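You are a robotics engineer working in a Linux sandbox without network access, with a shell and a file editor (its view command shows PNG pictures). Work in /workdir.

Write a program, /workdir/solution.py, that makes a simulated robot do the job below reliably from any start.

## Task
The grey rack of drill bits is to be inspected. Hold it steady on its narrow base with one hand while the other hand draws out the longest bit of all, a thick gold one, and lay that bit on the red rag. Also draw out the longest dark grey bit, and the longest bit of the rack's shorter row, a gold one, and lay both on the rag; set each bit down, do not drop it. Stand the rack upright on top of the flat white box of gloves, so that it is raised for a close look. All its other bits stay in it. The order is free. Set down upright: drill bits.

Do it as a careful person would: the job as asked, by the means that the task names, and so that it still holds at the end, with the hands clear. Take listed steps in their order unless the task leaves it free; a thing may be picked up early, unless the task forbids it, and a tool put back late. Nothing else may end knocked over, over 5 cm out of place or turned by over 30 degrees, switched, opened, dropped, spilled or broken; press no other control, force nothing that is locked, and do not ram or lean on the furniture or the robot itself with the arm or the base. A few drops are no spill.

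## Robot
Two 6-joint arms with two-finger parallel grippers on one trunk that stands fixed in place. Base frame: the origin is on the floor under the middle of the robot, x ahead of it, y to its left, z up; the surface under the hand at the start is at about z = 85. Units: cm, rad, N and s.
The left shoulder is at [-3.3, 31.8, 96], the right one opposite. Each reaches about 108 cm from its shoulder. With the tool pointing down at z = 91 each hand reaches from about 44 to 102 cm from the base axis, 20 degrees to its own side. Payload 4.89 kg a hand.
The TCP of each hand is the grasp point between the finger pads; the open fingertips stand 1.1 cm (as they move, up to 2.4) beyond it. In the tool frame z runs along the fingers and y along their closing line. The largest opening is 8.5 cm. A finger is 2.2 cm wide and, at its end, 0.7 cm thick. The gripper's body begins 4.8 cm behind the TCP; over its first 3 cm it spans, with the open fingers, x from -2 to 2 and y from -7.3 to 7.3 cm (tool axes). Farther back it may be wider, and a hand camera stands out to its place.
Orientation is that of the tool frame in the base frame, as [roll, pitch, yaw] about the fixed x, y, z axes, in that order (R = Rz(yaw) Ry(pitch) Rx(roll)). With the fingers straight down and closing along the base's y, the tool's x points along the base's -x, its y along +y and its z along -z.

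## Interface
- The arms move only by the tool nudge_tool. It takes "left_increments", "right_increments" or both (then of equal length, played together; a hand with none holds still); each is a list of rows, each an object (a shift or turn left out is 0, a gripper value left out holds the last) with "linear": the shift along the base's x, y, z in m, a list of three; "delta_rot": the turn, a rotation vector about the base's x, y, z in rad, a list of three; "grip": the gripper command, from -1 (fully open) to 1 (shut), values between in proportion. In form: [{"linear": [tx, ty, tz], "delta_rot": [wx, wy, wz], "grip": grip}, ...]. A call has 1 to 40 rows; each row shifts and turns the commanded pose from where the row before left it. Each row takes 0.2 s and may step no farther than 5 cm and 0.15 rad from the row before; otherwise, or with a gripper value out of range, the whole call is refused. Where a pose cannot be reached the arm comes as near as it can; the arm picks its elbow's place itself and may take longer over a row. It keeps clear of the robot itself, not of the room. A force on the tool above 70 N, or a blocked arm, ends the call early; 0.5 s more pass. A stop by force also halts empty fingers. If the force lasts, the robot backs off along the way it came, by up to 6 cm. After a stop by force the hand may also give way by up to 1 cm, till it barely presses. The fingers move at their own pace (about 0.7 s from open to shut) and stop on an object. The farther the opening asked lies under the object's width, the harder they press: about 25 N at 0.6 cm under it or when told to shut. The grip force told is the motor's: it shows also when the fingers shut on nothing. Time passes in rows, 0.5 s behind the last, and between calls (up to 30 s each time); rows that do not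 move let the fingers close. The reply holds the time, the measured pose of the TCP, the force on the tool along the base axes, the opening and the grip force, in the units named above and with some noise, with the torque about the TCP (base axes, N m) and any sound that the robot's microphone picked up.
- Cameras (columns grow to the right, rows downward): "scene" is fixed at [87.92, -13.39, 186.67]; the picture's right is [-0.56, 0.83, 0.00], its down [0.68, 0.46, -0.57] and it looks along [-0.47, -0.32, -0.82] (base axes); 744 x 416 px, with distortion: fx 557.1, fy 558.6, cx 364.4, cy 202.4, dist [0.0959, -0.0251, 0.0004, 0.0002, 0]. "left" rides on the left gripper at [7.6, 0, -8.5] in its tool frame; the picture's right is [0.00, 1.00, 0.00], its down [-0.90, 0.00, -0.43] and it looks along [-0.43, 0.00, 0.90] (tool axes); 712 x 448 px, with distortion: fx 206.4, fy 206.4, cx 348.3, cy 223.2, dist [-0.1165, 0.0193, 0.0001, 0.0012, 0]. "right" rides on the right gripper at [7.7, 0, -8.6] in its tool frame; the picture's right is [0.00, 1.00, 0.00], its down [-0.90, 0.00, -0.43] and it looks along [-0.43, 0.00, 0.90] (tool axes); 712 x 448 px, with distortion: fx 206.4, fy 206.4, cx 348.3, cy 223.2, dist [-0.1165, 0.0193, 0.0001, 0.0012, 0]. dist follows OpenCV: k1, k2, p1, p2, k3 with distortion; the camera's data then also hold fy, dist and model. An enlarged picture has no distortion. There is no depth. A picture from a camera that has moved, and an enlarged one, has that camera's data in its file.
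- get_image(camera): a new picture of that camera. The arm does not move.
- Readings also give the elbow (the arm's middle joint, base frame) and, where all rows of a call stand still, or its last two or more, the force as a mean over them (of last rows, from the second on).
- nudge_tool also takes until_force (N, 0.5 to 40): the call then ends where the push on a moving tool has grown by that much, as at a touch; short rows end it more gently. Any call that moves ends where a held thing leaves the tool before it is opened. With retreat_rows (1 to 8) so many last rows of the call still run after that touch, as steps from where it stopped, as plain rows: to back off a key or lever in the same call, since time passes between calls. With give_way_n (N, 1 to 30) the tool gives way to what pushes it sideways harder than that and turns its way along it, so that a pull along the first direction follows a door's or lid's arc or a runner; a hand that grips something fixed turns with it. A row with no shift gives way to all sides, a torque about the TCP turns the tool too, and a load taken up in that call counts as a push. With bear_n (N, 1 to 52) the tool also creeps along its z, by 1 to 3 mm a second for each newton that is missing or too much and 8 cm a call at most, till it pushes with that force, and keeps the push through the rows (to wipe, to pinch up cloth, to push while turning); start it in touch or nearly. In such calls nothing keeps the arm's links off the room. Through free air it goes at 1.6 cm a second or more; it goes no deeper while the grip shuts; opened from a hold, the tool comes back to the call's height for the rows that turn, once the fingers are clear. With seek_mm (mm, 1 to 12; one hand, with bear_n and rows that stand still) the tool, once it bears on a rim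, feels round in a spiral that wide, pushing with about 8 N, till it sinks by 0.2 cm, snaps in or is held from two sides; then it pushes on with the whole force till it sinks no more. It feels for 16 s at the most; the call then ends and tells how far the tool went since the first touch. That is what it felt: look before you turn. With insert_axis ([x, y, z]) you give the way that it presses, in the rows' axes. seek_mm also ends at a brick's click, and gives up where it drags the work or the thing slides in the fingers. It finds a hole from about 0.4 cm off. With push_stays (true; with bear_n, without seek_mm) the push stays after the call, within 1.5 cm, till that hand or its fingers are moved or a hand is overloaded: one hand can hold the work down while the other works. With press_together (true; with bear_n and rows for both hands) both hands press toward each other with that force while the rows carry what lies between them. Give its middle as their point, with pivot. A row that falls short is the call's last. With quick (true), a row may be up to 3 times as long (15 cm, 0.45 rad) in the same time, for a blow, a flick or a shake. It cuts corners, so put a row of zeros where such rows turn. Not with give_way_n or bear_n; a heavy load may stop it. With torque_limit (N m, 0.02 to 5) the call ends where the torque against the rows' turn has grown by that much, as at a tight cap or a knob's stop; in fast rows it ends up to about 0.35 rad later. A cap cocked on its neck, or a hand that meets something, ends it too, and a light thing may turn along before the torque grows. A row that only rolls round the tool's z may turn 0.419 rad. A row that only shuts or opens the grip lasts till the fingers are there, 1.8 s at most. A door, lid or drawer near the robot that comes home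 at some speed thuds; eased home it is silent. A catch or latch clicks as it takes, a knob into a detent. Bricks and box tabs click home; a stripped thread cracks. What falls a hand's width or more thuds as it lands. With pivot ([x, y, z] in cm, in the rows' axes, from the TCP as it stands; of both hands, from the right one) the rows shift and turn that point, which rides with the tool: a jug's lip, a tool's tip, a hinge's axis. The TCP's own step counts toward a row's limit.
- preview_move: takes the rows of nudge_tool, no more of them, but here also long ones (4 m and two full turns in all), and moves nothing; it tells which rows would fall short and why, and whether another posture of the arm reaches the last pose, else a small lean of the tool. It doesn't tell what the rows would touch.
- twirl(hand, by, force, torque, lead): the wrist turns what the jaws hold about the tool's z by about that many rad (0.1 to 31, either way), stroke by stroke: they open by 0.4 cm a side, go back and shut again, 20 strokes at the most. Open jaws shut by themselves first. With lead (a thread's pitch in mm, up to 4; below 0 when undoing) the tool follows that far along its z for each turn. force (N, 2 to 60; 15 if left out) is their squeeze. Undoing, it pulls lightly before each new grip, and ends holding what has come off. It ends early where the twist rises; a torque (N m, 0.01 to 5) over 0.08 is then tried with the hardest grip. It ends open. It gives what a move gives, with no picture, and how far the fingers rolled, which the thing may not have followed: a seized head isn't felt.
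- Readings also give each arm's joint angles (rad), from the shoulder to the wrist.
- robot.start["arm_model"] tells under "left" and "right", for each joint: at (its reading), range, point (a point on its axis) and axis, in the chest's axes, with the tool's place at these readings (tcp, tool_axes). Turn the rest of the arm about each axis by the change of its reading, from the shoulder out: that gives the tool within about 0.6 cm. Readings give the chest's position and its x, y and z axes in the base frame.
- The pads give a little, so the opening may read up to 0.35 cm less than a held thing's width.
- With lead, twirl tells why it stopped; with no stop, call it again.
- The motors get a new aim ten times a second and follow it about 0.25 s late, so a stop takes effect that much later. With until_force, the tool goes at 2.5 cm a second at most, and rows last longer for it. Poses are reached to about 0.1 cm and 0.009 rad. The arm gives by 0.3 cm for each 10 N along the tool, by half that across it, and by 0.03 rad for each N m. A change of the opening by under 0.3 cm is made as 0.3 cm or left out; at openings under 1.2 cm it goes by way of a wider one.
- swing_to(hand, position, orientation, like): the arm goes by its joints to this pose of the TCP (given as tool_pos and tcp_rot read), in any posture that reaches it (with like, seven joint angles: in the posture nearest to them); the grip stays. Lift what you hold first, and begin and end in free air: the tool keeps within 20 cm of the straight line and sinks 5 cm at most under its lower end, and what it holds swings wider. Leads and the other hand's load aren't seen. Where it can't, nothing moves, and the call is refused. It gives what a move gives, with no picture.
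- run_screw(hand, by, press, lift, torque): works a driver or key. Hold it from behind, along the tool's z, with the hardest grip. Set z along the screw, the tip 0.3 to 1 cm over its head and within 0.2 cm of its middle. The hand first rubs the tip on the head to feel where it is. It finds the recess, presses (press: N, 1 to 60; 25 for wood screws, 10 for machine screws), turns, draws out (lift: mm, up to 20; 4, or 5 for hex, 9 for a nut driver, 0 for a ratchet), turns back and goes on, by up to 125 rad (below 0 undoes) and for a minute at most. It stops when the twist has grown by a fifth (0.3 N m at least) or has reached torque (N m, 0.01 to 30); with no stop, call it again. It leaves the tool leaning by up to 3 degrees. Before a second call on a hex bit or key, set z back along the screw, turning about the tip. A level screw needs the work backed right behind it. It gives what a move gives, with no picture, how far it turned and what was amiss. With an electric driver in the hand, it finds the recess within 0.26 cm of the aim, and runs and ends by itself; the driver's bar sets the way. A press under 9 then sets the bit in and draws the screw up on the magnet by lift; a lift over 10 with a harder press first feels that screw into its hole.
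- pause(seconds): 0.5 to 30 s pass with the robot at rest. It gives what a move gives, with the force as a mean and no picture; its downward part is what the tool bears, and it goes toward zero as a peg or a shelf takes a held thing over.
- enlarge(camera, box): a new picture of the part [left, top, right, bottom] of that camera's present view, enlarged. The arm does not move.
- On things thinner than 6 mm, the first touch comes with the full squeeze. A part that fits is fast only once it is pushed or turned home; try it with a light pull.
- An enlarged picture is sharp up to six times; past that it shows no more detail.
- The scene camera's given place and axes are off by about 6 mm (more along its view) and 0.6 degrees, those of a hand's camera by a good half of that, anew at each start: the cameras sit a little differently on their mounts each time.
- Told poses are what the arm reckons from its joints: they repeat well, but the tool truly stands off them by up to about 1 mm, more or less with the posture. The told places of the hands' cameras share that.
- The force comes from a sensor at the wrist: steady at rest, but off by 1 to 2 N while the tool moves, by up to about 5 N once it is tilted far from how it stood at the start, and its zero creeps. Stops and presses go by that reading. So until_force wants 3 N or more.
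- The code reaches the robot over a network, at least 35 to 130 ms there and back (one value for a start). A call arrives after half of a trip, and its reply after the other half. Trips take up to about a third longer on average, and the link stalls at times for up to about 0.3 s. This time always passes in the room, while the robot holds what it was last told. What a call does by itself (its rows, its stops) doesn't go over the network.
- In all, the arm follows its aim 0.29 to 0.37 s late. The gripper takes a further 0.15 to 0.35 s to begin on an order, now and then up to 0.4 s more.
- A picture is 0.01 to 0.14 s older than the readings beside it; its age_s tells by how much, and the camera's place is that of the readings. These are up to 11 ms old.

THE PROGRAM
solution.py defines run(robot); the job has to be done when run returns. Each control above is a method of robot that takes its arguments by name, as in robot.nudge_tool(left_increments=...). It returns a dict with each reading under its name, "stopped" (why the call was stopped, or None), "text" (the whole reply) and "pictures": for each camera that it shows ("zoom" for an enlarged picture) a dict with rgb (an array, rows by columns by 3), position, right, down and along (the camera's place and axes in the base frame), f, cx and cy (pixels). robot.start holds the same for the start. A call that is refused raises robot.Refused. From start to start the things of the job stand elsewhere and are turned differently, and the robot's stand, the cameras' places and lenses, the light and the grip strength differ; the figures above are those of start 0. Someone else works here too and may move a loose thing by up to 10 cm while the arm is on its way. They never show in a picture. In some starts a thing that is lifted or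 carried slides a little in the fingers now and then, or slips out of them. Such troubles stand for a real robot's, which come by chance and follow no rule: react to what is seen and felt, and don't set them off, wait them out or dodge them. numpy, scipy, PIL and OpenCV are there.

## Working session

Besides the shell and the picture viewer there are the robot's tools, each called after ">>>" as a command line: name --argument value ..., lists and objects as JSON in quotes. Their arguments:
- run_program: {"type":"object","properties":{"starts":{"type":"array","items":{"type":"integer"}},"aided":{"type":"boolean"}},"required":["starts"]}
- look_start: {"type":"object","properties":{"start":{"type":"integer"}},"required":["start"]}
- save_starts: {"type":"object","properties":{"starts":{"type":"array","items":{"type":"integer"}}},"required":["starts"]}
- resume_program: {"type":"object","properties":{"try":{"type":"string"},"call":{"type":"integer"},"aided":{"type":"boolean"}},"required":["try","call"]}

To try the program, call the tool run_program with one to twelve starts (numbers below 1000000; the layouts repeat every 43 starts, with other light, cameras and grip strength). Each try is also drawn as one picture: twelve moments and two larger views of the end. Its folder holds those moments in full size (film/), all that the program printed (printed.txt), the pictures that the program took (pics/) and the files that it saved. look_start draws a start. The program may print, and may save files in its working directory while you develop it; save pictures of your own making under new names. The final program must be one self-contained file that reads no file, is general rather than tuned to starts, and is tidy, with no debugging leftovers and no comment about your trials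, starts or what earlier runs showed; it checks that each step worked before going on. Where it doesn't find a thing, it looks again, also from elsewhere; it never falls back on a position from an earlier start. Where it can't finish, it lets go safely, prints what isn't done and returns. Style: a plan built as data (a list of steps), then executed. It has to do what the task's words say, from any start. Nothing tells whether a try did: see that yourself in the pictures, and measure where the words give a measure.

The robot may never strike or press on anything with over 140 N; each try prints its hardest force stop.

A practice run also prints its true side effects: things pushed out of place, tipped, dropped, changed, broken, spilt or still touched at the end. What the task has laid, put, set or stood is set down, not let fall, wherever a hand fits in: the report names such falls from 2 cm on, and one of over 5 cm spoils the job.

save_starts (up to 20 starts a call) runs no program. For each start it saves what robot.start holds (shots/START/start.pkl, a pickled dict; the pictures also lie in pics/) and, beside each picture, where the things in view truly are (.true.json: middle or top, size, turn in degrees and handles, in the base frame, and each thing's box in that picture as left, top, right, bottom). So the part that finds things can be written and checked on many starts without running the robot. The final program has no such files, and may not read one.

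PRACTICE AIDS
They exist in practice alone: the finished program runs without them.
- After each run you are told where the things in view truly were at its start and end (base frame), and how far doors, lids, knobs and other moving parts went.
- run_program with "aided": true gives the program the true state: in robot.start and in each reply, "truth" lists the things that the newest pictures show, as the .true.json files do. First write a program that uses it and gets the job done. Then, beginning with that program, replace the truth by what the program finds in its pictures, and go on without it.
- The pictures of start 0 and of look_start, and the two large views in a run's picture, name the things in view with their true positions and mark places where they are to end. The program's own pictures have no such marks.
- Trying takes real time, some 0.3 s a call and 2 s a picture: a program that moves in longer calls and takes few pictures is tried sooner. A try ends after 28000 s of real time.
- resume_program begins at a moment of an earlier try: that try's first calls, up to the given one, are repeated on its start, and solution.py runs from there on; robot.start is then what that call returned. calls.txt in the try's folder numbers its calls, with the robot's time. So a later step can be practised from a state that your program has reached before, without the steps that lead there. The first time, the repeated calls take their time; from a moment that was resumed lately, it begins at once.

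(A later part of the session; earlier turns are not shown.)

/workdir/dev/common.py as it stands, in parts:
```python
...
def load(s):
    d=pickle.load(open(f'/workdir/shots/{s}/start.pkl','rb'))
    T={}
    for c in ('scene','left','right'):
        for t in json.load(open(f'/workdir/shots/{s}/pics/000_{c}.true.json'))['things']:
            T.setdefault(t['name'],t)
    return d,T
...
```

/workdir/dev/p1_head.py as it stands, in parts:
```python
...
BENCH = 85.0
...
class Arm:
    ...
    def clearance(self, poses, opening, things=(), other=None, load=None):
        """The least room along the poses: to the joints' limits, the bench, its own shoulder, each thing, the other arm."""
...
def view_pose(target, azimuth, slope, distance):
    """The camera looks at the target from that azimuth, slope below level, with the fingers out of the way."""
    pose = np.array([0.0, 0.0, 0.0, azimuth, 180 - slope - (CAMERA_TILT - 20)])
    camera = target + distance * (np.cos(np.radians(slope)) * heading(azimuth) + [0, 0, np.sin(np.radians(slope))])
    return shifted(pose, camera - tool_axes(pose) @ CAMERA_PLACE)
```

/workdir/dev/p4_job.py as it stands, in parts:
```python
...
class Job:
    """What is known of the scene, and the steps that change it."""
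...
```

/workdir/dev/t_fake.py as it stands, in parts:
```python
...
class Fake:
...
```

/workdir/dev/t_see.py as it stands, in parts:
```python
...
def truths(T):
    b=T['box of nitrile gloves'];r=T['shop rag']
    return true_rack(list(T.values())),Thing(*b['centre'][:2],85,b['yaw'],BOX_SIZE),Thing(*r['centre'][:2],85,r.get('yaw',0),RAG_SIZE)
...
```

```bash
cd /workdir/dev; cat p4_job.py
```

```text
# ---------------------------------------------------------------- the job

SURVEY_SPOTS = ({DRAWER: (46, -5), HOLDER: (46, -55)}, {HOLDER: (46, -72), DRAWER: (48, -20)},
                {DRAWER: (50, 10), HOLDER: (44, -40)})
REST = {DRAWER: np.array([42.0, 35.0, 122.0, 180.0, 90.0]), HOLDER: np.array([45.0, -55.0, 124.0, 180.0, 90.0])}
BOX_TOP = BENCH + BOX_SIZE[2]
THING_FOUND, BIT_FOUND = 0.42, 0.55


class Job:
    """What is known of the scene, and the steps that change it."""

    def __init__(self, robot):
        self.robot, self.rig, self.mounts = robot, Rig(robot), Mounts()
        self.strip = self.rack = self.box = self.rag = None
        self.views, self.fit, self.expected = [], None, None
        self.held, self.way_out = {HOLDER: None, DRAWER: None}, {}
        self.grip_turn = self.empty_load = self.lane_turn = None
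        self.drawn, self.lying = set(), {}

    # -------- looking

    def shoot(self, hand):
        picture = self.robot.get_image(camera=hand)["pictures"][hand]
        return Shot(picture, hand, self.rig.position(hand), self.rig.axes(hand), self.rig.opening(hand), self.mounts)

    def look(self, hand, poses):
        """Takes a picture from the first of these poses that the hand can get to."""
        self.go(hand, next((pose for pose in poses if self.rig.route(hand, pose, self.obstacles())), poses[0]))
        return self.shoot(hand)

    def area(self):
        return self.strip + np.array([2, -2, 2, -2])

    def find(self, model, shots):
        thing, score = search(shots, model, self.area())
        if score < THING_FOUND:
            raise Trouble(f"the {model.name} is not to be seen")
        return thing

    def find_rack_and_box(self, shots):
        rack, score = None, 0.0
        if self.rack and self.rack.z == BOX_TOP:
            rack, score = search(shots, RACK, np.repeat(self.box.foot[:2], 2) + [-11, 11, -11, 11], BOX_TOP)
        if score < THING_FOUND:
            self.box = self.find(BOX, shots)
            rack = self.find(RACK, shots)
        self.fit = None
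        self.note_rack(rack, LOOSE, shots)

    def survey(self):
        """Finds the things from above with the free hands, from other places if need be."""
        for spots in SURVEY_SPOTS:
            hands = [hand for hand in spots if hand == DRAWER or not self.held[hand]]
            try:
                for hand in hands:
                    self.go(hand, view_pose(np.r_[spots[hand], BENCH], 180, 90, 45))
                shots = [self.shoot(hand) for hand in hands]
                self.strip = self.strip or find_strip(shots)
                if not self.strip:
                    raise Trouble("the bench is not to be seen")
                self.note_rag(self.find(RAG, shots))
                if HOLDER in hands:
                    self.find_rack_and_box(shots)
                return
            except Trouble as trouble:
                last = trouble
        raise last

    def note_rag(self, rag):
        """The rag is square: its turn is kept as near as can be to the one known."""
        known = self.rag.yaw if self.rag else 0.0
        self.rag = replace(rag, yaw=known + wrap(rag.yaw - known, 90))

    def confirm_rag(self, shot):
        """Whether the rag is still where it was; if it is not, its new place is noted."""
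        known = self.rag
        self.note_rag(self.find(RAG, [shot]))
        if np.abs(self.rag.outline() - known.outline()).max() < 1.5:
            self.rag = known
        return self.rag is known

    def note_rack(self, rack, spread, views=()):
        """The rack has a new place: earlier pictures of it now only tell how the cameras sit."""
        if self.fit:
            self.mounts.learn(self.fit)
        self.rack, self.expected, self.views, self.fit = rack, (rack, spread), list(views), None

    def confirm_rack(self, shot, needed=0.4):
        """Sharpens the rack's place with one more picture, in which that share of its edges has to show."""
        fit = settle(self.views + [shot], RACK, *self.expected)
        if fit.support[-1] < needed or np.linalg.norm(fit.thing.foot - self.rack.foot) > 1.8:
            raise Trouble("the rack is not seen where it was")
        self.rack, self.fit, self.views = fit.thing, fit, self.views[-3:] + [shot]

    def inspect_rack(self, hand, turns):
        """Adds a close, slanting view of the rack from the first of these sides that can be reached."""
        for turn, slope in product(turns, (55, 70, 40)):
            pose = view_pose(self.rack.world([0, 0, 9]), (self.rack.yaw + turn) % 360, slope, 25)
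            if self.rig.route(hand, pose, self.obstacles()):
                self.confirm_rack(self.look(hand, [pose]), 0.0)
                return

    def confirm_box(self):
        """Looks past the lifted rack at the end of the box, which has to be where it was."""
        shot = self.shoot(HOLDER)
        shot.hide(self.carried_rack().corners())
        fit = adjust([shot], BOX, self.box)
        if fit.support[0] < 0.45 or np.abs(fit.thing.outline() - self.box.outline()).max() > 1.5:
            raise Trouble("the glove box is not seen where it was")

    def find_bits(self, shot):
        """Notes where the drawn bits lie, as far as the picture shows them."""
        shot.hide(replace(self.rack, size=np.add(RACK_SIZE, [2, 3, 0])).corners())
        shot.hide(self.rig.spheres(HOLDER)[0][0, HAND])
        area, self.lying = (*self.area()[:2], self.rag.y - 30, self.rag.y + 30), {}
        for bit in BITS:
            if bit in self.drawn:
                place, score = find_lying(shot, bit, area, self.lying.values())
                if score > BIT_FOUND:
                    self.lying[bit] = place

    # -------- room to work

    def clutter(self):
        """Everything that lies behind the bare strip of the bench."""
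        return Thing(self.strip[1] + 30, 0, BENCH, 0, (60, 300, 6))

    def obstacles(self):
        things = [self.box, self.strip and self.clutter(), self.held[HOLDER] != "lid" and self.rack, *self.lying.values()]
        return [thing for thing in things if thing]

    def go(self, hand, pose, **pace):
        """Travels to the pose; the drawing hand makes way for the other."""
        if hand == HOLDER and not self.rig.route(hand, pose, self.obstacles()):
            self.rig.travel(DRAWER, REST[DRAWER], self.obstacles())
        self.rig.travel(hand, pose, self.obstacles(), **pace)

    def on_strip(self, thing, margin):
        points = thing.outline(margin)[:, :2]
        return (points > self.strip[::2]).all() and (points < self.strip[1::2]).all()

    def best_lanes(self, spot):
        """The room for laying the bits while the rack is held on that spot, and the best turn of their lanes."""
        holder, options = self.rig.spheres(HOLDER, base_pose(spot), RACK_SIZE[1]), []
        for turn in (225, 270, 240, 210, 180, 300, 135, 90):
            poses = np.array([raised(level_pose(lane(self.rag, bit, turn, aside), bit), by)
                              for bit, aside in zip(BITS, LANES) for by in (1, 5)])
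            room = self.rig.arms[DRAWER].clearance(poses, 2.0, [spot, self.box, self.clutter()], holder).min()
            options.append((min(room, 3.0), turn))
            if room >= 3.0:
                break
        return max(options, key=lambda option: option[0])

    def room_at(self, spot):
        """The least clearance that the job has with the rack on that spot."""
        room = min(spot.gap(self.rag) + 1.5, spot.gap(self.box))
        if room < 2.1 or not self.on_strip(spot, 1.0):
            return -99.0
        things, arms = [self.box, self.clutter()], self.rig.arms
        holding = sample(base_way(spot) + [backed(base_pose(spot), STAND_OFF)])
        drawing = np.array([backed(raised(bit_pose(spot, bit), up), back)
                            for bit, up, back in product(BITS, (0, PULL), (0, STAND_OFF))])
        room = min(room, arms[HOLDER].clearance(holding, FULL_OPENING, things).min())
        if room > 0:
            holder = self.rig.spheres(HOLDER, base_pose(spot), RACK_SIZE[1])
            room = min(room, arms[DRAWER].clearance(drawing, 2.0, things, holder).min(), self.best_lanes(spot)[0])
        return room

    def best_spot(self):
        """A place for the rack that both hands reach well, near the rag and not far from where it is."""
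        middle = np.array([np.mean(self.strip[:2]), self.rag.y - 21, BENCH])
        spots = [Thing(*middle + [dx, dy, 0], yaw, RACK_SIZE)
                 for dx, dy, yaw in product(range(-8, 9, 2), range(-24, 50), range(-100, -20, 10))]
        costs = [0.05 * np.linalg.norm(spot.foot - middle) + 0.01 * abs(spot.yaw + 55)
                 + 0.01 * np.linalg.norm(spot.foot - self.rack.foot) for spot in spots]
        best, worth = None, -2.0
        for index in np.argsort(costs):
            if 3.0 - costs[index] <= worth:
                break
            room = self.room_at(spots[index])
            if room > 1.0 and room - costs[index] > worth:
                best, worth = spots[index], room - costs[index]
        if best is None:
            raise Trouble("there is no room to work on the rack")
        return best

    # -------- taking hold and letting go

    def reach(self, hand, waypoints, force=4.0):
        """Slides the open fingers in from their stand-off."""
        self.way_out[hand] = self.rig.opening(hand)
        if self.rig.feel(hand, waypoints, force):
            raise Trouble(f"the {hand} hand met something on its way in")

    def pinch(self, hand, width, what):
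        self.rig.grip(hand, 0.0)
        if not -0.35 < self.rig.opening(hand) - width < 0.2:
            raise Trouble(f"the {hand} hand did not get hold of the {what}")

    def leave(self, hand):
        """Opens the fingers and draws them straight back."""
        self.held[hand] = self.rig.load[hand] = None
        if hand in self.way_out:
            self.rig.grip(hand, self.way_out.pop(hand))
            self.rig.move(hand, backed(self.rig.pose(hand), STAND_OFF), step=1.5)

    def still_holds(self, hand):
        return self.held[hand] and self.rig.opening(hand) > 0.3

    # -------- the rack

    def carried_rack(self):
        pose = self.rig.pose(HOLDER)
        yaw = pose[3] + self.grip_turn
        return Thing(*pose[:3] - turn_z(yaw) @ LID_GRIP, yaw, RACK_SIZE)

    def weigh_rack(self):
        if self.empty_load - self.rig.force(HOLDER)[2] < 0.65 * RACK_WEIGHT:
            raise Trouble("the rack does not hang free in the hand")

    def lift_rack(self, place):
        """Takes the rack by its lid, in a posture from which it can be turned as that place needs."""
        azimuth = lid_pose(self.rack, 145 - wrap(place.yaw - self.rack.yaw) / 2)[3]
        self.rig.grip(HOLDER, LID_THICK + 1.2)
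        self.confirm_rack(self.look(HOLDER, [raised(lid_pose(self.rack, azimuth), STAND_OFF)]), 0.6)
        pose = lid_pose(self.rack, azimuth)
        self.rig.move(HOLDER, raised(pose, 4.8))
        self.reach(HOLDER, [pose])
        self.empty_load = self.rig.force(HOLDER)[2]
        self.pinch(HOLDER, LID_THICK, "lid")
        self.held[HOLDER], self.grip_turn = "lid", self.rack.yaw - pose[3]
        self.rig.load[HOLDER] = rack_spheres(self.rack, pose)
        self.rig.move(HOLDER, raised(pose, CARRY_HEIGHT), step=0.6)
        self.weigh_rack()

    def carry_rack(self, place, height=CARRY_HEIGHT):
        """Brings the lifted rack over that place, by the shorter turn."""
        azimuth = self.rig.pose(HOLDER)[3] + wrap(place.yaw - self.carried_rack().yaw)
        self.go(HOLDER, raised(lid_pose(place, azimuth), height), step=2.0, turn=5.0)

    def stand_rack(self, z):
        """Lowers the rack till what is under it, at height z, bears it; then lets go."""
        pose = self.rig.pose(HOLDER)
        touched = self.rig.feel(HOLDER, [np.r_[pose[:2], z + LID_GRIP[2] - 0.8, pose[3:]]], 7.0, step=0.3)
        if not (touched and self.still_holds(HOLDER) and self.carried_rack().z < z + 3.0):
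            raise Trouble("the rack did not come to stand")
        self.rig.move(HOLDER, raised(self.rig.pose(HOLDER), -0.15))
        self.note_rack(replace(self.carried_rack(), z=z), SET_DOWN)
        self.leave(HOLDER)
        self.confirm_rack(self.shoot(HOLDER))

    def bring_rack(self):
        if self.held[HOLDER] != "base" and self.room_at(self.rack) < 2.5:
            spot = self.best_spot()
            if self.room_at(self.rack) < self.room_at(spot) - 0.5:
                self.inspect_rack(HOLDER, (-60, -120, -30, -150, 90))
                self.lift_rack(spot)
                self.carry_rack(spot)
                self.stand_rack(BENCH)

    def hold_base(self):
        if self.held[HOLDER] == "base":
            return
        self.bring_rack()
        self.rig.grip(HOLDER, FULL_OPENING)
        self.confirm_rack(self.look(HOLDER, base_way(self.rack)[:1]), 0.6)
        way = base_way(self.rack)
        self.rig.move(HOLDER, backed(way[1], 5.0))
        self.reach(HOLDER, way[1:2])
        self.reach(HOLDER, way[2:], force=8.0)
        self.pinch(HOLDER, RACK_SIZE[1], "base")
        self.held[HOLDER] = "base"
        aside = self.rack.local(self.rig.position(HOLDER))[1] - self.rack.local(way[-1][:3])[1]
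        self.note_rack(Thing(*self.rack.world([0, aside, 0]), self.rack.yaw, RACK_SIZE), CLAMPED)

    def release_base(self):
        if self.held[HOLDER] == "base":
            self.go(DRAWER, REST[DRAWER])
            self.leave(HOLDER)
            self.note_rack(self.rack, SET_DOWN)

    def on_box(self):
        """The rack's place on the box: in its middle, lengthwise."""
        return Thing(self.box.x, self.box.y, BOX_TOP, self.rack.yaw + wrap(self.box.yaw - self.rack.yaw, 180), RACK_SIZE)

    def raise_rack(self):
        """Carries the rack low up to the box, and only there lifts it over the edge."""
        self.release_base()
        if self.rack.z == BENCH:
            view = self.look(HOLDER, [view_pose(self.on_box().foot, 180, slope, 34) for slope in (90, 75, 60)])
            self.box = self.find(BOX, [view])
        elif self.box.underlies(self.rack):
            return
        place = self.on_box()
        self.lift_rack(place)
        if self.rack.z == BENCH:
            stops = [replace(place, x=x, y=y, z=BENCH) for x, y, _ in np.linspace(self.box.foot, self.rack.foot, 60)]
            beside = next((stop for stop in stops if stop.gap(self.box) > 5.0), None)
            if beside:
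                self.carry_rack(beside)
                self.weigh_rack()
            self.rig.move(HOLDER, raised(self.rig.pose(HOLDER), BOX_SIZE[2] + 0.3), step=2.0)
        self.carry_rack(place, CARRY_HEIGHT + 0.3)
        self.confirm_box()
        self.stand_rack(BOX_TOP)
        if not self.box.underlies(self.rack):
            raise Trouble("the rack stands out over the glove box")

    # -------- the bits

    def draw(self, bit):
        """Pulls the bit straight up out of its hole and takes it off the end of its row."""
        self.hold_base()
        if not self.views:
            self.inspect_rack(DRAWER, (135, 150, 165, 195, 180))
        self.rig.grip(DRAWER, bit.thick + 1.0)
        self.confirm_rack(self.look(DRAWER, [backed(bit_pose(self.rack, bit), STAND_OFF)]))
        pose = bit_pose(self.rack, bit)
        self.rig.move(DRAWER, backed(pose, 3.5), step=1.5)
        self.reach(DRAWER, [pose])
        self.pinch(DRAWER, bit.thick, bit.name)
        self.drawn.add(bit)
        try:
            self.rig.move(DRAWER, raised(pose, PULL), step=0.7)
        except Trouble:
            if self.rig.opening(DRAWER) > bit.thick / 2:
                self.rig.feel(DRAWER, [pose], 5.0)
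            raise
        self.held[DRAWER], self.rig.load[DRAWER] = bit, bit_spheres(bit)
        self.rig.move(DRAWER, backed(raised(pose, PULL), STAND_OFF), step=2.0)
        lowered = raised(self.rig.pose(DRAWER), -PULL)
        if self.rig.clearance(DRAWER, lowered[None], self.obstacles()).min() > 1.0:
            self.rig.move(DRAWER, lowered, step=2.5)

    def free_lane(self, bit):
        """The first lane of the rag that the lying bits leave free, else the one with the most room."""
        if self.lane_turn is None:
            self.lane_turn = self.best_lanes(self.rack)[1]
        places = [lane(self.rag, bit, self.lane_turn, aside) for aside in LANES]
        return max(places, key=lambda place: min([1.2] + [place.gap(other) for other in self.lying.values()]))

    def set_down(self, pose):
        """Lowers the held bit till it lies; one that hangs askew touches early and is pressed level."""
        for force in (3.0, 6.0):
            touched = self.rig.feel(DRAWER, [raised(pose, -1.0)], force, step=0.25)
            if self.rig.position(DRAWER)[2] < pose[2] + 0.5:
                break
        if not (touched and self.still_holds(DRAWER) and self.rig.position(DRAWER)[2] < pose[2] + 1.2):
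            raise Trouble("the bit did not come to lie")
        self.rig.move(DRAWER, raised(self.rig.pose(DRAWER), 0.1))
        self.leave(DRAWER)

    def lay(self):
        """Lays the held bit on a free lane, having seen from just above it that the rag is still there."""
        for _ in range(3):
            pose = level_pose(self.free_lane(self.held[DRAWER]), self.held[DRAWER])
            self.go(DRAWER, raised(pose, HOVER), step=3.0, turn=6.0)
            if self.confirm_rag(self.shoot(DRAWER)):
                self.set_down(pose)
                self.find_bits(self.shoot(DRAWER))
                return
        raise Trouble("the rag does not stay in one place")

    def strays(self):
        """The bits that lie off the rag or across its lanes."""
        return [bit for bit, place in self.lying.items() if not self.rag.underlies(place, 1.0)
                or self.lane_turn is None or abs(wrap(place.yaw - self.rag.yaw - self.lane_turn, 180)) > 25]

    def pick_up(self, bit):
        """Takes a lying bit from above: by its middle or, where there is no room for that, nearer to an end."""
        place = self.lying.pop(bit)
        self.rig.grip(DRAWER, bit.thick + 2.0)
        for (beyond, dip), turn in product(((0.0, 180.0), (4.0, 165.0), (-4.0, 195.0)), (0, 180)):
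            hold = bit._replace(grip_z=(bit.foot + bit.top) / 2 + beyond, dip=dip)
            pose = level_pose(replace(place, yaw=(place.yaw + turn - 30) % 360 + 30), hold)
            if self.rig.clearance(DRAWER, pose[None], self.obstacles()).min() > 0.2 \
                    and self.rig.route(DRAWER, raised(pose, HOVER), self.obstacles()):
                break
        else:
            raise Trouble(f"there is no room to pick up the {bit.name}")
        self.go(DRAWER, raised(pose, HOVER))
        self.way_out[DRAWER] = self.rig.opening(DRAWER)
        self.rig.feel(DRAWER, [raised(pose, -1.0)], 3.0, step=0.25)
        self.rig.move(DRAWER, raised(self.rig.pose(DRAWER), 0.25))
        self.pinch(DRAWER, bit.thick, bit.name)
        self.held[DRAWER], self.rig.load[DRAWER] = hold, bit_spheres(hold)
        self.rig.move(DRAWER, raised(pose, HOVER), step=1.0)

    def take_stray(self):
        """Looks over the drawn bits, and picks up one that does not lie well."""
        for spot in (self.rag.foot, self.rag.foot - [0, 10, 0], self.rag.foot + [0, 12, 0]):
            shot = self.look(DRAWER, [view_pose(spot, azimuth, 90, distance)
                                      for distance, azimuth in product((28, 36), (225, 180, 270))])
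            self.confirm_rag(shot)
            self.find_bits(shot)
            if len(self.lying) == len(self.drawn):
                break
        if self.strays():
            self.pick_up(self.strays()[0])

    def count_bits(self):
        if self.strays() or len(self.lying) < len(self.drawn):
            raise Trouble("not every drawn bit is seen to lie on the rag")

    def move_bit(self, bit):
        if bit in self.drawn and not self.held[DRAWER]:
            self.take_stray()
        if bit not in self.lying and not self.held[DRAWER]:
            self.draw(bit)
        if self.held[DRAWER]:
            self.lay()
        self.count_bits()

    def check_rag(self):
        if not self.held[DRAWER]:
            self.take_stray()
        if self.held[DRAWER]:
            self.lay()
        self.count_bits()

    # -------- after trouble, and at the end

    def put_rack_down(self):
        """Stands the lifted rack where it is or, if the bench is not free there, where it stood."""
        here = self.carried_rack()
        if min(here.gap(self.box), here.gap(self.rag)) > 0.5 and self.on_strip(here, 0.0):
            self.stand_rack(BENCH)
        else:
            self.carry_rack(self.rack, max(here.z - self.rack.z, 0.0) + 1.0)
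            self.stand_rack(self.rack.z)

    def make_safe(self):
        """Frees the hands of all but the rack's base and a bit that is still held."""
        self.rig.force(HOLDER)
        if not self.still_holds(DRAWER):
            self.leave(DRAWER)
        if self.held[HOLDER] == "lid" and self.still_holds(HOLDER):
            self.put_rack_down()
        elif self.held[HOLDER] == "lid":
            here = self.carried_rack()
            self.rack = replace(here, z=BOX_TOP if self.box.underlies(here, 4.0) else BENCH)
        if self.held[HOLDER] != "base":
            self.leave(HOLDER)

    def recover(self):
        self.make_safe()
        self.survey()

    def put_bit_down(self):
        if self.held[DRAWER]:
            pose = level_pose(self.free_lane(self.held[DRAWER]), self.held[DRAWER])
            self.go(DRAWER, raised(pose, HOVER), step=3.0, turn=6.0)
            self.set_down(pose)

    def clear_hands(self):
        self.release_base()
        for hand in (DRAWER, HOLDER):
            if not self.held[hand]:
                self.leave(hand)
                self.go(hand, REST[hand])


# ---------------------------------------------------------------- the plan

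Step = namedtuple("Step", "words action arguments")
PLAN = [
    Step("find the rack, the glove box and the rag", Job.survey, ()),
    Step("bring the rack within reach of both hands", Job.bring_rack, ()),
    Step("hold the rack by its base", Job.hold_base, ()),
    *[Step(f"lay the {bit.name} on the rag", Job.move_bit, (bit,)) for bit in BITS],
    Step("stand the rack on the glove box", Job.raise_rack, ()),
    Step("see that the bits still lie on the rag", Job.check_rag, ()),
    Step("take the hands clear", Job.clear_hands, ()),
]
GIVING_UP = [
    Step("put the rack down", Job.make_safe, ()),
    Step("put the bit down", Job.put_bit_down, ()),
    Step("take the hands clear", Job.clear_hands, ()),
]


def perform(job, step, attempts):
    """Tries the step, with a fresh look before each new attempt; tells whether it worked."""
    for attempt in range(attempts):
        try:
            if attempt:
                job.recover()
            step.action(job, *step.arguments)
            return True
        except (Trouble, job.robot.Refused) as trouble:
            print(f"Trouble with '{step.words}': {trouble}")
    return False


def run(robot):
    job = Job(robot)
    for index, step in enumerate(PLAN):
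        if not perform(job, step, attempts=5):
            for last_step in GIVING_UP:
                perform(job, last_step, attempts=1)
            print("Not done:", "; ".join(later.words for later in PLAN[index:-1] or [step]))
            return
    print("Done.")
```

```bash
cd /workdir/dev; cat p2_see.py; cat dev_tail.py; cat x_drop.py; cat r
```

```text
# ---------------------------------------------------------------- seeing

class Mounts:
    """How the two hand cameras truly sit (a shift and a turn each), as learnt from what they have seen."""

    def __init__(self):
        self.values = np.zeros(12)
        self.doubt = np.diag(np.tile([0.35, 0.35, 0.45, 0.006, 0.006, 0.006], 2) ** 2)

    def learn(self, fit):
        self.values = fit.mounts
        self.doubt = fit.doubt + np.diag(np.tile([0.03, 0.03, 0.03, 0.001, 0.001, 0.001], 2) ** 2)


class Shot:
    """A picture from a hand's camera, with the hand's pose at the time."""

    def __init__(self, picture, hand, position, axes, opening, mounts):
        self.picture, self.position, self.axes, self.opening, self.mounts = picture, position, axes, opening, mounts
        self.share = slice(0, 6) if hand == HOLDER else slice(6, 12)
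        self.origin = np.array(picture["position"])
        self.frame = np.column_stack([picture["right"], picture["down"], picture["along"]])
        self.rgb = cv2.GaussianBlur(picture["rgb"].astype(np.float32), (0, 0), 0.8)
        red, green, blue = np.log(cv2.GaussianBlur(self.rgb, (0, 0), 0.8) + 2).transpose(2, 0, 1)
        self.tone = np.dstack([red - green, blue - green, green])
        self.free = self.beside_fingers()

    def pixels(self, points, mounts=None):
        mount = (self.mounts.values if mounts is None else mounts)[self.share]
        local = ((points - self.origin) @ self.frame - mount[:3]) @ Rotation.from_rotvec(mount[3:]).as_matrix()
        depth = np.maximum(local[..., 2], 0.3)
        x, y = np.clip(local[..., 0] / depth, -9, 9), np.clip(local[..., 1] / depth, -9, 9)
        k1, k2, p1, p2, k3 = self.picture.get("dist", np.zeros(5))
        r = x * x + y * y
        gain = 1 + r * (k1 + r * (k2 + r * k3))
        u = x * gain + 2 * p1 * x * y + p2 * (r + 2 * x * x)
        v = y * gain + 2 * p2 * x * y + p1 * (r + 2 * y * y)
        f = self.picture["f"]
        return np.stack([self.picture["cx"] + f * u, self.picture["cy"] + self.picture.get("fy", f) * v], -1)

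    def directions(self, points, tangents):
        """The points' pixels, and the way that each tangent runs in the picture."""
        pixels = self.pixels(points)
        along = self.pixels(points + 0.05 * tangents) - pixels
        return pixels, along / (np.linalg.norm(along, axis=-1, keepdims=True) + 1e-9)

    def beside_fingers(self):
        """The part of the picture that the hand's own fingers leave free."""
        mask = np.ones(self.rgb.shape[:2], np.uint8)
        angles = np.linspace(0, 2 * np.pi, 12, endpoint=False)
        for *centre, radius in hand_spheres(self.opening):
            if centre[2] > -8.5:
                ray = centre - CAMERA_PLACE
                u = np.cross(ray, [0, 1, 0])
                v = np.cross(ray, u)
                ring = np.outer(np.cos(angles), u / np.linalg.norm(u)) + np.outer(np.sin(angles), v / np.linalg.norm(v))
                outline = self.pixels(self.position + (centre + (radius + 0.35) * ring) @ self.axes.T)
                cv2.fillConvexPoly(mask, cv2.convexHull(np.clip(outline, -5000, 5000).astype(np.int32)), 0)
        return cv2.erode(mask, np.ones((7, 7)), borderValue=0).astype(np.float32)

    def sees(self, points):
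        return lookup(self.free, self.pixels(points)) > 0.9

    def hide(self, points):
        """Leaves out the part of the picture that a thing with these corners covers."""
        outline = np.clip(self.pixels(points), -5000, 5000).astype(np.int32)
        cv2.fillConvexPoly(self.free, cv2.convexHull(outline), 0)

    def colours(self):
        """How much each pixel looks like each material, judged against the bench's wood."""
        ground = grid(WORK_AREA, 1.0, BENCH).reshape(-1, 3)
        tones = lookup(self.tone, self.pixels(ground[self.sees(ground)]))
        brown = tones[(tones[:, 0] - tones[:, 1] > 0.25) & (tones[:, 1] < -0.08) & (tones[:, 0] < 0.42)]
        wood = np.median(brown, 0) if len(brown) > 50 else WOOD_TONE
        red, blue, light = (self.tone - wood).transpose(2, 0, 1).astype(np.float32)
        plain = ramp(red, -0.08, -0.15) * ramp(red, -0.38, -0.3)
        return {"wood": ramp(np.hypot(red, blue), 0.2, 0.12) * ramp(light, 0.9, 0.7),
                "grey": plain * ramp(light, 1.5, 1.25),
                "white": plain * ramp(light, 1.1, 1.4),
                "red": ramp(red, 0.18, 0.28) * ramp(light, 0.0, 0.25)}

    def edge_field(self, blur):
        """The edges' directions as doubled angles, strong edges counting alike."""
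        image = self.rgb / (self.rgb.mean(-1, keepdims=True) + 25)
        image = np.dstack([2 * (image - image.mean(-1, keepdims=True)), np.log(self.rgb.mean(-1) + 25)])
        dy, dx = np.gradient(image, axis=(0, 1))
        xx, yy, xy = (dx * dx).sum(-1), (dy * dy).sum(-1), (dx * dy).sum(-1)
        field = np.dstack([yy - xx, -2 * xy]) / (xx + yy + 0.05 ** 2)[..., None]
        return cv2.GaussianBlur(field * self.free[..., None], (0, 0), blur)


def ramp(values, zero, one):
    return np.clip((values - zero) / (one - zero), 0, 1)


def grid(area, step, z):
    """Level points over the area (least x, greatest x, least y, greatest y); rows run along y."""
    x, y = np.meshgrid(np.arange(area[0], area[1] + step / 2, step), np.arange(area[2], area[3] + step / 2, step), indexing="ij")
    return np.dstack([x, y, np.full(x.shape, z)])


def lookup(image, pixels):
    """The image's values at the pixels; zero outside it."""
    flat = pixels.reshape(-1, 2).astype(np.float32)
    padded = np.resize(flat, (len(flat) // 1024 + 1, 1024, 2))
    values = cv2.remap(image, padded, None, cv2.INTER_LINEAR)
    return values.reshape((-1,) + image.shape[2:])[:len(flat)].reshape(pixels.shape[:-1] + image.shape[2:])


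class Shape:
    """Points along the edges of a few boxes, each given as (low corner, high corner); screens only hide them."""

    def __init__(self, boxes, screens=(), spacing=0.7):
        self.solids = np.array(list(boxes) + list(screens), float)
        points, tangents, normals, owners = [], [], [], []
        for index, (low, high) in enumerate(self.solids[:len(boxes)]):
            for axis, sa, sb in product(range(3), (-1, 1), (-1, 1)):
                along, a, b = np.roll(np.eye(3), -axis, 0)
                length = high[axis] - low[axis]
                count = max(int(length / spacing), 1)
                middle = (low + high) / 2 + (sa * a + sb * b) * (high - low) / 2
                for share in (np.arange(count) + 0.5) / count - 0.5:
                    points.append(middle + share * 0.9 * length * along)
                    tangents.append(along)
                    normals.append([sa * a, sb * b])
                    owners.append(index)
        self.points, self.tangents = np.array(points), np.array(tangents)
        self.normals, self.owners = np.array(normals), np.array(owners)

    def visible(self, eye):
        """Which edge points an eye, given in the shape's frame, can see."""
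        rays = eye - self.points
        facing = np.einsum("nij,nj->ni", self.normals, rays).max(1) > 0
        bounds = (self.solids[:, :, None] - self.points) / np.where(np.abs(rays) < 1e-6, 1e-6, rays)
        enter, leave = bounds.min(1).max(-1), bounds.max(1).min(-1)
        hidden = (leave > np.maximum(enter, 0.003)) & (np.arange(len(self.solids))[:, None] != self.owners)
        return facing & ~hidden.any(0)


Model = namedtuple("Model", "name size period colour skin shape")
RACK = Model("rack", RACK_SIZE, 360, "grey",
             [(x, y, z) for x in (-5.8, -2, 2, 5.8) for y, z in ((3.35, 16.5), (3.6, 11), (3.6, 5.5), (3.3, 1), (-2.7, 1), (-2.7, 6))],
             Shape([((-6.72, 2.52, 0.0), (6.72, 4.07, 16.4)), ((-6.6, -3.95, 0.0), (6.6, 3.8, 4.55)),
                    ((-6.28, -3.66, 3.0), (6.28, -1.55, 7.6)), ((-6.28, -1.44, 3.0), (6.28, 0.5, 8.4))],
                   [((-5.6, -1.0, 8.5), (0.9, 0.0, 16.9)), ((0.9, -0.9, 8.5), (5.7, -0.1, 15.5)),
                    ((-5.6, -3.05, 8.0), (0.4, -2.35, 13.6)), ((0.4, -2.95, 8.0), (5.9, -2.45, 12.3))]))
BOX = Model("glove box", BOX_SIZE, 180, "white", [(x, y, 6.6) for x in (-9.5, -6, -2, 2, 6, 9.5) for y in (-5, -2.5, 2.5, 5)],
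            Shape([((-10.7, -6.05, 0.0), (10.7, 6.05, 6.6))], spacing=1.0))
RAG = Model("rag", RAG_SIZE, 90, "red", [(x, y, 0.2) for x in (-7, -3.5, 0, 3.5, 7) for y in (-7, -3.5, 0, 3.5, 7)],
            Shape([((-8.35, -8.35, 0.15), (8.35, 8.35, 0.2))], spacing=1.0))


def find_edges(shot, points, tangents, reach, mounts):
    """The picture's edge nearest to each model point, within reach cm: its pixel, its normal and its strength."""
    pixels, along = shot.pixels(points, mounts), shot.directions(points, tangents)[1]
    normals = along[:, ::-1] * [1, -1]
    radius = np.maximum(reach * shot.picture["f"] / np.linalg.norm(points - shot.origin, axis=1), 2.0)
    offsets = np.arange(-np.ceil(radius.max(initial=2)) - 2, np.ceil(radius.max(initial=2)) + 3)
    band = (pixels[:, None, None] + offsets[:, None, None] * normals[:, None, None]
            + np.arange(-3, 4, 1.5)[:, None] * along[:, None, None])
    profile = lookup(shot.rgb, band).mean(2)
    change = profile[:, 2:] - profile[:, :-2]
    tint = change - change.mean(-1, keepdims=True)
    slope = np.sqrt(change.mean(-1) ** 2 + 4 * (tint ** 2).sum(-1))
    inner, places = slope[:, 1:-1], offsets[2:-2]
    peaks = (inner >= slope[:, :-2]) & (inner > slope[:, 2:]) & (np.abs(places) <= radius[:, None] + 0.5)
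    best = np.argmax(peaks * np.sqrt(inner) * np.exp(-0.5 * (places / radius[:, None]) ** 2), 1)
    rows = np.arange(len(points))
    before, peak, after = slope[rows, best], slope[rows, best + 1], slope[rows, best + 2]
    place = places[best] + 0.5 * (before - after) / np.minimum(before - 2 * peak + after, -1e-6)
    contrast = peaks[rows, best] * peak / (profile[rows, best + 2].mean(-1) + 25)
    return pixels + np.clip(place, -99, 99)[:, None] * normals, normals, ramp(contrast, 0.04, 0.14)


def soften(miss):
    """A residual that stops growing for stray edges."""
    return np.sign(miss) * np.sqrt(2 * np.log1p(miss ** 2 / 2))


Fit = namedtuple("Fit", "thing support mounts doubt")
LOOSE, SET_DOWN, CLAMPED = (9.0, 9.0, 90.0), (1.0, 0.2, 1.0), (1.0, 0.08, 0.4)


def adjust(shots, model, thing, spread=LOOSE, begin=(0.0, 0.0)):
    """Fits the thing to the pictures' edges; spread is how far it may be off along its x and y and in its turn."""
    mounts, shape = shots[0].mounts, model.shape
    values = np.r_[begin, 0.0, mounts.values]
    sureness = np.linalg.inv(np.linalg.cholesky(mounts.doubt))

    def placed(v):
        return Thing(*thing.world([v[0], v[1], 0.0]), thing.yaw + v[2], thing.size)

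    def misses(v, match):
        shot, points, found, normals, _ = match
        offsets = shot.pixels(placed(v).world(points), v[3:]) - found
        return (offsets * normals).sum(1) / max(shot.picture["f"] * 0.06 / np.linalg.norm(thing.foot - shot.origin), 0.8)

    def residuals(v):
        edges = [soften(misses(v, match)) * match[-1] * 0.3 for match in matches]
        return np.concatenate(edges + [v[:3] / spread, sureness @ (v[3:] - mounts.values)])

    for reach in (0.9, 0.6, 0.35, 0.2):
        now, matches = placed(values), []
        for shot in shots:
            keep = shape.visible(now.local(shot.origin)) & shot.sees(now.world(shape.points))
            points, tangents = shape.points[keep], shape.tangents[keep] @ turn_z(now.yaw).T
            matches.append((shot, points, *find_edges(shot, now.world(points), tangents, reach, values[3:])))
        fit = least_squares(residuals, values, x_scale=[1, 1, 5] + 2 * [1, 1, 1, 0.03, 0.03, 0.03], max_nfev=8)
        values = fit.x
    support = [((np.abs(misses(values, match)) < 1.5) * match[-1]).sum() / max(len(match[1]), 25) for match in matches]
    return Fit(placed(values), np.array(support), values[3:], np.linalg.inv(fit.jac.T @ fit.jac)[3:, 3:])


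def settle(shots, model, thing, spread=LOOSE):
    """The best of several fits that begin a little apart, since a thing's edges run side by side."""
    begins = np.array([(0, 0), (0, -1), (0, 1), (-1, 0), (1, 0)]) * np.minimum(spread[:2], 0.9)
    return max((adjust(shots, model, thing, spread, begin) for begin in begins), key=lambda fit: fit.support.sum())


def colour_share(shots, images, points):
    """The mean of the images over the last axis of points, as far as the pictures show them."""
    total = seen = 0.0
    for shot, image in zip(shots, images):
        values = lookup(np.dstack([image * shot.free, shot.free]), shot.pixels(points)).mean(-2)
        total, seen = total + values[..., 0], seen + values[..., 1]
    return total / np.maximum(seen, 0.7)


def find_strip(shots):
    """The bare wooden part of the bench, as an area; None if the pictures don't show it."""
    ground = grid(SEARCH_AREA, 0.5, BENCH)
    wood = np.max([lookup(shot.colours()["wood"] * shot.free, shot.pixels(ground)) for shot in shots], 0) > 0.5
    rows = np.flatnonzero(wood.mean(1) > 0.5 * wood.mean(1).max())
    if len(rows) < 30:
        return None
    columns = np.flatnonzero(wood[rows].mean(0) > 0.4)
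    return ground[rows[0], 0, 0], ground[rows[-1], 0, 0], ground[0, columns[0], 1], ground[0, columns[-1], 1]


def search(shots, model, area, z=BENCH):
    """Finds a thing anywhere in the area: roughly by colour, then by its edges. Returns it and its best picture's score."""
    own = [shot.colours()[model.colour] for shot in shots]
    feet = grid(area, 1.5, z).reshape(-1, 1, 3)
    rough = np.max([colour_share(shots, own, feet + model.skin @ turn_z(yaw).T) for yaw in range(0, model.period, 15)], 0)
    best, scores = None, np.zeros(1)
    for _ in range(3):
        if rough.max() < max(0.35, scores.mean()):
            break
        centre = feet[np.argmax(rough), 0]
        rough = rough * (np.abs(feet[:, 0] - centre).max(1) > 4.6)
        near = centre + grid((-3.5, 3.5, -3.5, 3.5), 0.7, 0).reshape(-1, 1, 3)
        fields = [shot.edge_field(0.38 * shot.picture["f"] / np.linalg.norm(centre - shot.origin)) for shot in shots]
        guesses = []
        for yaw in range(0, model.period, 5):
            guess, turn, edges = Thing(*centre, yaw, model.size), turn_z(yaw).T, 0.0
            for shot, field in zip(shots, fields):
                keep = np.flatnonzero(model.shape.visible(guess.local(shot.origin)))[::2]
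                pixels, along = shot.directions(near + model.shape.points[keep] @ turn, model.shape.tangents[keep] @ turn)
                doubled = np.stack([along[..., 0] ** 2 - along[..., 1] ** 2, 2 * along[..., 0] * along[..., 1]], -1)
                edges = edges + (lookup(field, pixels) * doubled).sum(-1).mean(-1)
            likeness = edges * colour_share(shots, own, near + model.skin @ turn)
            guesses.append((likeness.max(), Thing(*near[np.argmax(likeness), 0], yaw, model.size)))
        for _, guess in sorted(guesses, key=lambda pair: -pair[0])[:4]:
            fit = adjust(shots, model, guess)
            shares = [colour_share([shot], [image], fit.thing.world(model.skin)) for shot, image in zip(shots, own)]
            if (fit.support * shares).sum() > scores.sum():
                best, scores = fit.thing, fit.support * shares
    return best, scores.max()


def find_lying(shot, bit, area, others):
    """Finds a lying bit, apart from the others, as a bar less red or less blue than its ground. Returns it and a score."""
    ground = grid(area, 0.2, BENCH + 0.5)
    tone = np.clip(128 + 150 * lookup(shot.tone, shot.pixels(ground)), 0, 255).astype(np.uint8)
    valley = (cv2.medianBlur(tone, 17).astype(np.float32) - tone)[..., :2].max(-1) / 150
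    marks = ramp(valley, 0.02, 0.1) * shot.sees(ground)
    for other in others:
        marks *= other.distance(ground) > 0.8
    size, offsets = (bit.top - bit.foot, bit.thick, bit.thick), grid((-8, 8, -8, 8), 0.2, 0.0)
    best = None, 0.0
    for yaw in range(0, 180, 2):
        along, across, _ = np.abs(offsets @ turn_z(yaw)).transpose(2, 0, 1)
        outside = np.maximum(along - size[0] / 2, across - size[1] / 2)
        bar, ring = ramp(outside, 0.2, -0.1), ramp(np.abs(outside - 0.8), 0.5, 0.2)
        scores = cv2.filter2D(marks, -1, bar / bar.sum() - ring / ring.sum(), borderType=cv2.BORDER_CONSTANT)
        if scores.max() > best[1]:
            best = Thing(*ground.reshape(-1, 3)[np.argmax(scores), :2], BENCH, yaw, size), scores.max()
    return best


# ======== practice logging only ========
import json as _json, sys as _sys, time as _time
np.set_printoptions(precision=2, suppress=True, linewidth=200)
_out = None; _log = []; _T = {}; _rig = []
def _say(*a):
    global _out
    _out = _out or open('log.txt', 'w')
    print(round(_rig[0].reading['t'], 1), *a, file=_out, flush=True)
def _true_rack():
    XY={'10':(-5.036,-.495),'9.5':(-3.6,-.495),'9':(-2.211,-.495),'8.7':(-.864,-.495),'8.5':(.443,-.495),'8':(1.729,-.495),'7.5':(2.969,-.495),'7.2':(4.164,-.495),'7':(5.322,-.495),'6.8':(-5.198,-2.7),'6.4':(-2.987,-2.7),'6':(-1.917,-2.7),'5.8':(-.869,-2.7),'5.5':(.125,-2.7),'5.2':(1.123,-2.7),'5':(2.073,-2.7),'4.8':(3.038,-2.7),'4.5':(3.944,-2.7),'4.2':(4.841,-2.7),'4':(5.695,-2.7)}
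    T={t['name']:t for t in (_log[-1]['truth'] or [])}
    if 'drill index' not in T: return None
    r=T['drill index'];A=[(0,0)];B=[r['centre'][:2]];r0=Thing(*r['centre'][:2],r['foot_top_z'][0],r['yaw'],RACK_SIZE)
    for n,t in T.items():
        if 'bit' in n and np.hypot(*(r0.local(t['centre'])[:2]-XY[n.split()[0]]))<.3 and t['tilt']<2:A.append(XY[n.split()[0]]);B.append(t['centre'][:2])
    A=np.c_[A,np.zeros(len(A))]
    f=least_squares(lambda v:np.r_[(Thing(v[0],v[1],0,v[2],0).world(A)[:,:2]-B).ravel()/.03,(v[2]-r['yaw'])/.3],[r0.x,r0.y,r0.yaw])
    return Thing(f.x[0],f.x[1],r0.z,f.x[2],RACK_SIZE)
def _wrap(cls, name, after):
    inner = getattr(cls, name)
    def outer(self, *a, **k):
        try: r = inner(self, *a, **k)
        except Trouble as e:
            _say('!!', name, e); after(self, None, *a, **k); raise
        after(self, r, *a, **k); return r
    setattr(cls, name, outer)
def _callers():
    f, names = _sys._getframe(1), []
    while f:
        if f.f_code.co_name in vars(Job) and f.f_code.co_name not in ('look', 'go', 'shoot'): names.append(f.f_code.co_name)
        f = f.f_back
    return names
def _shoot(self, hand):
    reply = self.robot.get_image(camera=hand); p = reply['pictures'][hand]; g = self.rig
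    _log.append(dict(tag=(_callers() + [''])[0], t=g.reading['t'], hand=hand, pos=np.array(p['position']).tolist(), tool=g.position(hand).tolist(), axes=g.axes(hand).tolist(), opening=g.opening(hand), truth=reply.get('truth')))
    _json.dump(_log, open('log.json', 'w')); _say('pic', len(_log) - 1, hand, _log[-1]['tag'])
    for t in reply.get('truth') or []:
        n = t['name']; t = dict(dict(yaw=0, tilt=0, foot_top_z=0), **t)
        if n in ('drill index', 'shop rag', 'box of nitrile gloves', '10 mm drill bit', '9.5 mm drill bit', '6.8 mm drill bit'):
            old = _T.get(n); inrack = 'bit' in n and t['tilt'] < 4 and not self.held[DRAWER]
            if not inrack and (old is None or np.abs(np.array(old['centre']) - t['centre']).max() > 0.25 or abs(old['tilt'] - t['tilt']) > 1):
                _say('    true', n, t['centre'], t['yaw'], 'tilt', t['tilt'], t['foot_top_z'])
            _T[n] = t
    return Shot(p, hand, g.position(hand), g.axes(hand), g.opening(hand), self.mounts)
Job.shoot = _shoot
def _err(self):
    t = _true_rack()
    return t and np.r_[t.local(self.rack.foot)[:2], wrap(self.rack.yaw - t.yaw)]
_adjust = adjust; _last = [None]; _settle = settle
def adjust(*a, **k):
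    _last[0] = _adjust(*a, **k); return _last[0]
def settle(*a, **k):
    _last[0] = _settle(*a, **k); return _last[0]
_search = search
def search(shots, model, *a, **k):
    t0 = _time.process_time(); r = _search(shots, model, *a, **k)
    _say('  search', model.name, r[0] and np.array([r[0].x, r[0].y, r[0].yaw]), round(float(r[1]), 2), 'cpu', round(_time.process_time() - t0, 1)); return r
_wrap(Job, 'confirm_rack', lambda s, r, *a: _say('  CONF', _log[-1]['tag'], _err(s), 'sup', _last[0].support, 'mount', _last[0].mounts[[0,1,2,6,7,8]]))
_wrap(Job, 'confirm_box', lambda s, r, *a: _say('  watch', np.abs(_last[0].thing.outline()-s.box.outline()).max().round(2), _last[0].support, np.array([s.box.x, s.box.y, s.box.yaw])))
_wrap(Rig, '__init__', lambda s, r, *a: _rig.append(s))
_wrap(Rig, 'send', lambda s, r, h, rows, **k: _say(' ', h[0], '/'.join(_callers()[:2]), len(rows), s.pose(h), 'F', s.reading[h + '_force'], 'T', s.reading[h + '_wrist_torque'], s.opening(h), (r or '')[:110]))
_wrap(Rig, 'force', lambda s, r, h: _say('  force', h, r, s.reading[h + '_wrist_torque'], s.opening(h)))


def _drop(job, bit):
    job.draw(bit)
    rng = np.random.default_rng(int(abs(job.rack.x) * 1000) + int(bit.thick * 100))
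    if bit is not DARK:
        spot = replace(job.rag, x=job.rag.x + rng.uniform(-4, 4), y=job.rag.y + (18 if bit is LONGEST else rng.uniform(5, 9)))
        job.go(DRAWER, raised(lay_pose(spot, bit._replace(lane=0), rng.uniform(200, 290)), 1.0))
    job.rig.grip(DRAWER, 3.0); job.rig.force(DRAWER)
    job.leave(DRAWER)
def _views(job):
    for dy, az, d in ((0, 225, 28), (12, 225, 28), (-6, 225, 30), (5, 180, 36), (10, 180, 45), (12, 270, 28)):
        try: job.look(DRAWER, [view_pose(job.rag.foot + [0, dy, 0], az, 90, d)])
        except Trouble as e: print(e)
PLAN[3:8] = [Step("drop", _drop, (b,)) for b in BITS] + [Step("views", _views, ())]
#!/bin/bash
cd /workdir/dev; cat > /workdir/dev/_tmp$$.py; python3 _tmp$$.py "$@"; rm -f _tmp$$.py
```

```bash
cd /workdir/dev; cat t_survey.py; ./r <<'E'
import sys;sys.argv=['x','0']
from t_fake import *
for s in (0,6,8,29,17):
    d,T=load(s);rack,box,rag=truths(T)
    f=Fake(d);j=f.job=Job(f)
    for h in ('left','right'):
        out=[]
        for y in range(-80,21,5):
            row=[]
            for x in (42,46,50,54):
                p=view_pose(np.r_[x,y,BENCH],180,90,45)
                row.append(j.rig.arms[h].clearance(p[None],8.5).min())
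            out.append((y,np.round(row,1).tolist()))
        if s in (0,17):print(s,h,out)
E
```

```text
from t_see import *
import glob,re
runs=[os.path.basename(p) for p in sorted(glob.glob('/workdir/runs/01[1234]_*'))]
part=int(sys.argv[1])
for r in runs[part::2]:
    S=run_shots(r); M=Mounts(); sh=[mk(e,M) for e in S[:2]]
    d,T=load(int(r.split('start')[1])%43); tr=truths(T); strip=find_strip(sh); o=[]
    for m,t in zip((RACK,BOX,RAG),tr):
        th,sc=search(sh,m,strip+np.array([2,-2,2,-2])); o.append(f'{err(th,t,m.period).round(1)} {sc:.2f}')
    print(r,*o,flush=True)
0 left [(-80, [-5.7, -5.7, -5.7, -5.7]), (-75, [-5.7, -5.7, -5.7, -5.7]), (-70, [-5.7, -5.7, -5.7, -5.7]), (-65, [-5.7, -5.7, -5.7, -5.7]), (-60, [-5.7, -5.7, -5.7, -5.7]), (-55, [-5.7, -5.7, -5.7, -5.7]), (-50, [-5.7, -5.7, -5.7, -5.7]), (-45, [-5.7, -5.7, -5.7, -5.7]), (-40, [-5.7, -5.7, -5.7, -5.7]), (-35, [-5.7, -5.7, -5.7, -5.7]), (-30, [-5.7, -5.7, -5.7, -5.7]), (-25, [-5.7, -5.7, -5.7, -5.7]), (-20, [-5.7, -5.7, -5.7, -5.7]), (-15, [2.1, -1.8, -5.7, -5.7]), (-10, [5.6, 3.3, -0.2, -5.7]), (-5, [8.1, 6.2, 3.8, 0.3]), (0, [9.3, 8.4, 6.4, 3.8]), (5, [9.3, 9.3, 8.3, 6.1]), (10, [9.3, 9.3, 9.3, 7.8]), (15, [9.3, 9.3, 9.3, 9.2]), (20, [9.3, 9.3, 9.3, 9.3])]
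0 right [(-80, [9.3, 9.3, 8.1, 5.8]), (-75, [9.3, 9.3, 9.3, 7.6]), (-70, [9.3, 9.3, 9.3, 9.1]), (-65, [9.3, 9.3, 9.3, 9.3]), (-60, [9.3, 9.3, 9.3, 9.3]), (-55, [9.3, 9.3, 9.3, 9.3]), (-50, [9.3, 9.3, 9.3, 9.3]), (-45, [9.3, 9.3, 9.3, 9.3]), (-40, [9.3, 9.3, 9.3, 9.3]), (-35, [9.3, 9.3, 9.3, 9.3]), (-30, [9.3, 9.3, 9.3, 9.3]), (-25, [9.3, 9.3, 9.3, 9.3]), (-20, [9.3, 9.3, 9.3, 9.3]), (-15, [9.3, 9.3, 9.3, 9.2]), (-10, [9.3, 9.3, 9.3, 7.8]), (-5, [9.3, 9.3, 8.3, 6.1]), (0, [9.3, 8.4, 6.4, 3.8]), (5, [8.1, 6.2, 3.8, 0.3]), (10, [5.6, 3.2, -0.2, -5.7]), (15, [2.1, -1.9, -5.7, -5.7]), (20, [-5.7, -5.7, -5.7, -5.7])]
17 left [(-80, [-5.7, -5.7, -5.7, -5.7]), (-75, [-5.7, -5.7, -5.7, -5.7]), (-70, [-5.7, -5.7, -5.7, -5.7]), (-65, [-5.7, -5.7, -5.7, -5.7]), (-60, [-5.7, -5.7, -5.7, -5.7]), (-55, [-5.7, -5.7, -5.7, -5.7]), (-50, [-5.7, -5.7, -5.7, -5.7]), (-45, [-5.7, -5.7, -5.7, -5.7]), (-40, [-5.7, -5.7, -5.7, -5.7]), (-35, [-5.7, -5.7, -5.7, -5.7]), (-30, [-5.7, -5.7, -5.7, -5.7]), (-25, [-5.7, -5.7, -5.7, -5.7]), (-20, [-5.7, -5.7, -5.7, -5.7]), (-15, [2.0, -1.9, -5.7, -5.7]), (-10, [5.6, 3.2, -0.2, -5.7]), (-5, [8.1, 6.2, 3.8, 0.3]), (0, [9.3, 8.4, 6.3, 3.8]), (5, [9.3, 9.3, 8.3, 6.1]), (10, [9.3, 9.3, 9.3, 7.8]), (15, [9.3, 9.3, 9.3, 9.2]), (20, [9.3, 9.3, 9.3, 9.3])]
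17 right [(-80, [9.3, 9.3, 8.1, 5.8]), (-75, [9.3, 9.3, 9.3, 7.6]), (-70, [9.3, 9.3, 9.3, 9.1]), (-65, [9.3, 9.3, 9.3, 9.3]), (-60, [9.3, 9.3, 9.3, 9.3]), (-55, [9.3, 9.3, 9.3, 9.3]), (-50, [9.3, 9.3, 9.3, 9.3]), (-45, [9.3, 9.3, 9.3, 9.3]), (-40, [9.3, 9.3, 9.3, 9.3]), (-35, [9.3, 9.3, 9.3, 9.3]), (-30, [9.3, 9.3, 9.3, 9.3]), (-25, [9.3, 9.3, 9.3, 9.3]), (-20, [9.3, 9.3, 9.3, 9.3]), (-15, [9.3, 9.3, 9.3, 9.2]), (-10, [9.3, 9.3, 9.3, 7.8]), (-5, [9.3, 9.3, 8.3, 6.1]), (0, [9.3, 8.4, 6.4, 3.8]), (5, [8.1, 6.2, 3.8, 0.3]), (10, [5.6, 3.3, -0.2, -5.7]), (15, [2.1, -1.8, -5.7, -5.7]), (20, [-5.7, -5.7, -5.7, -5.7])]
```

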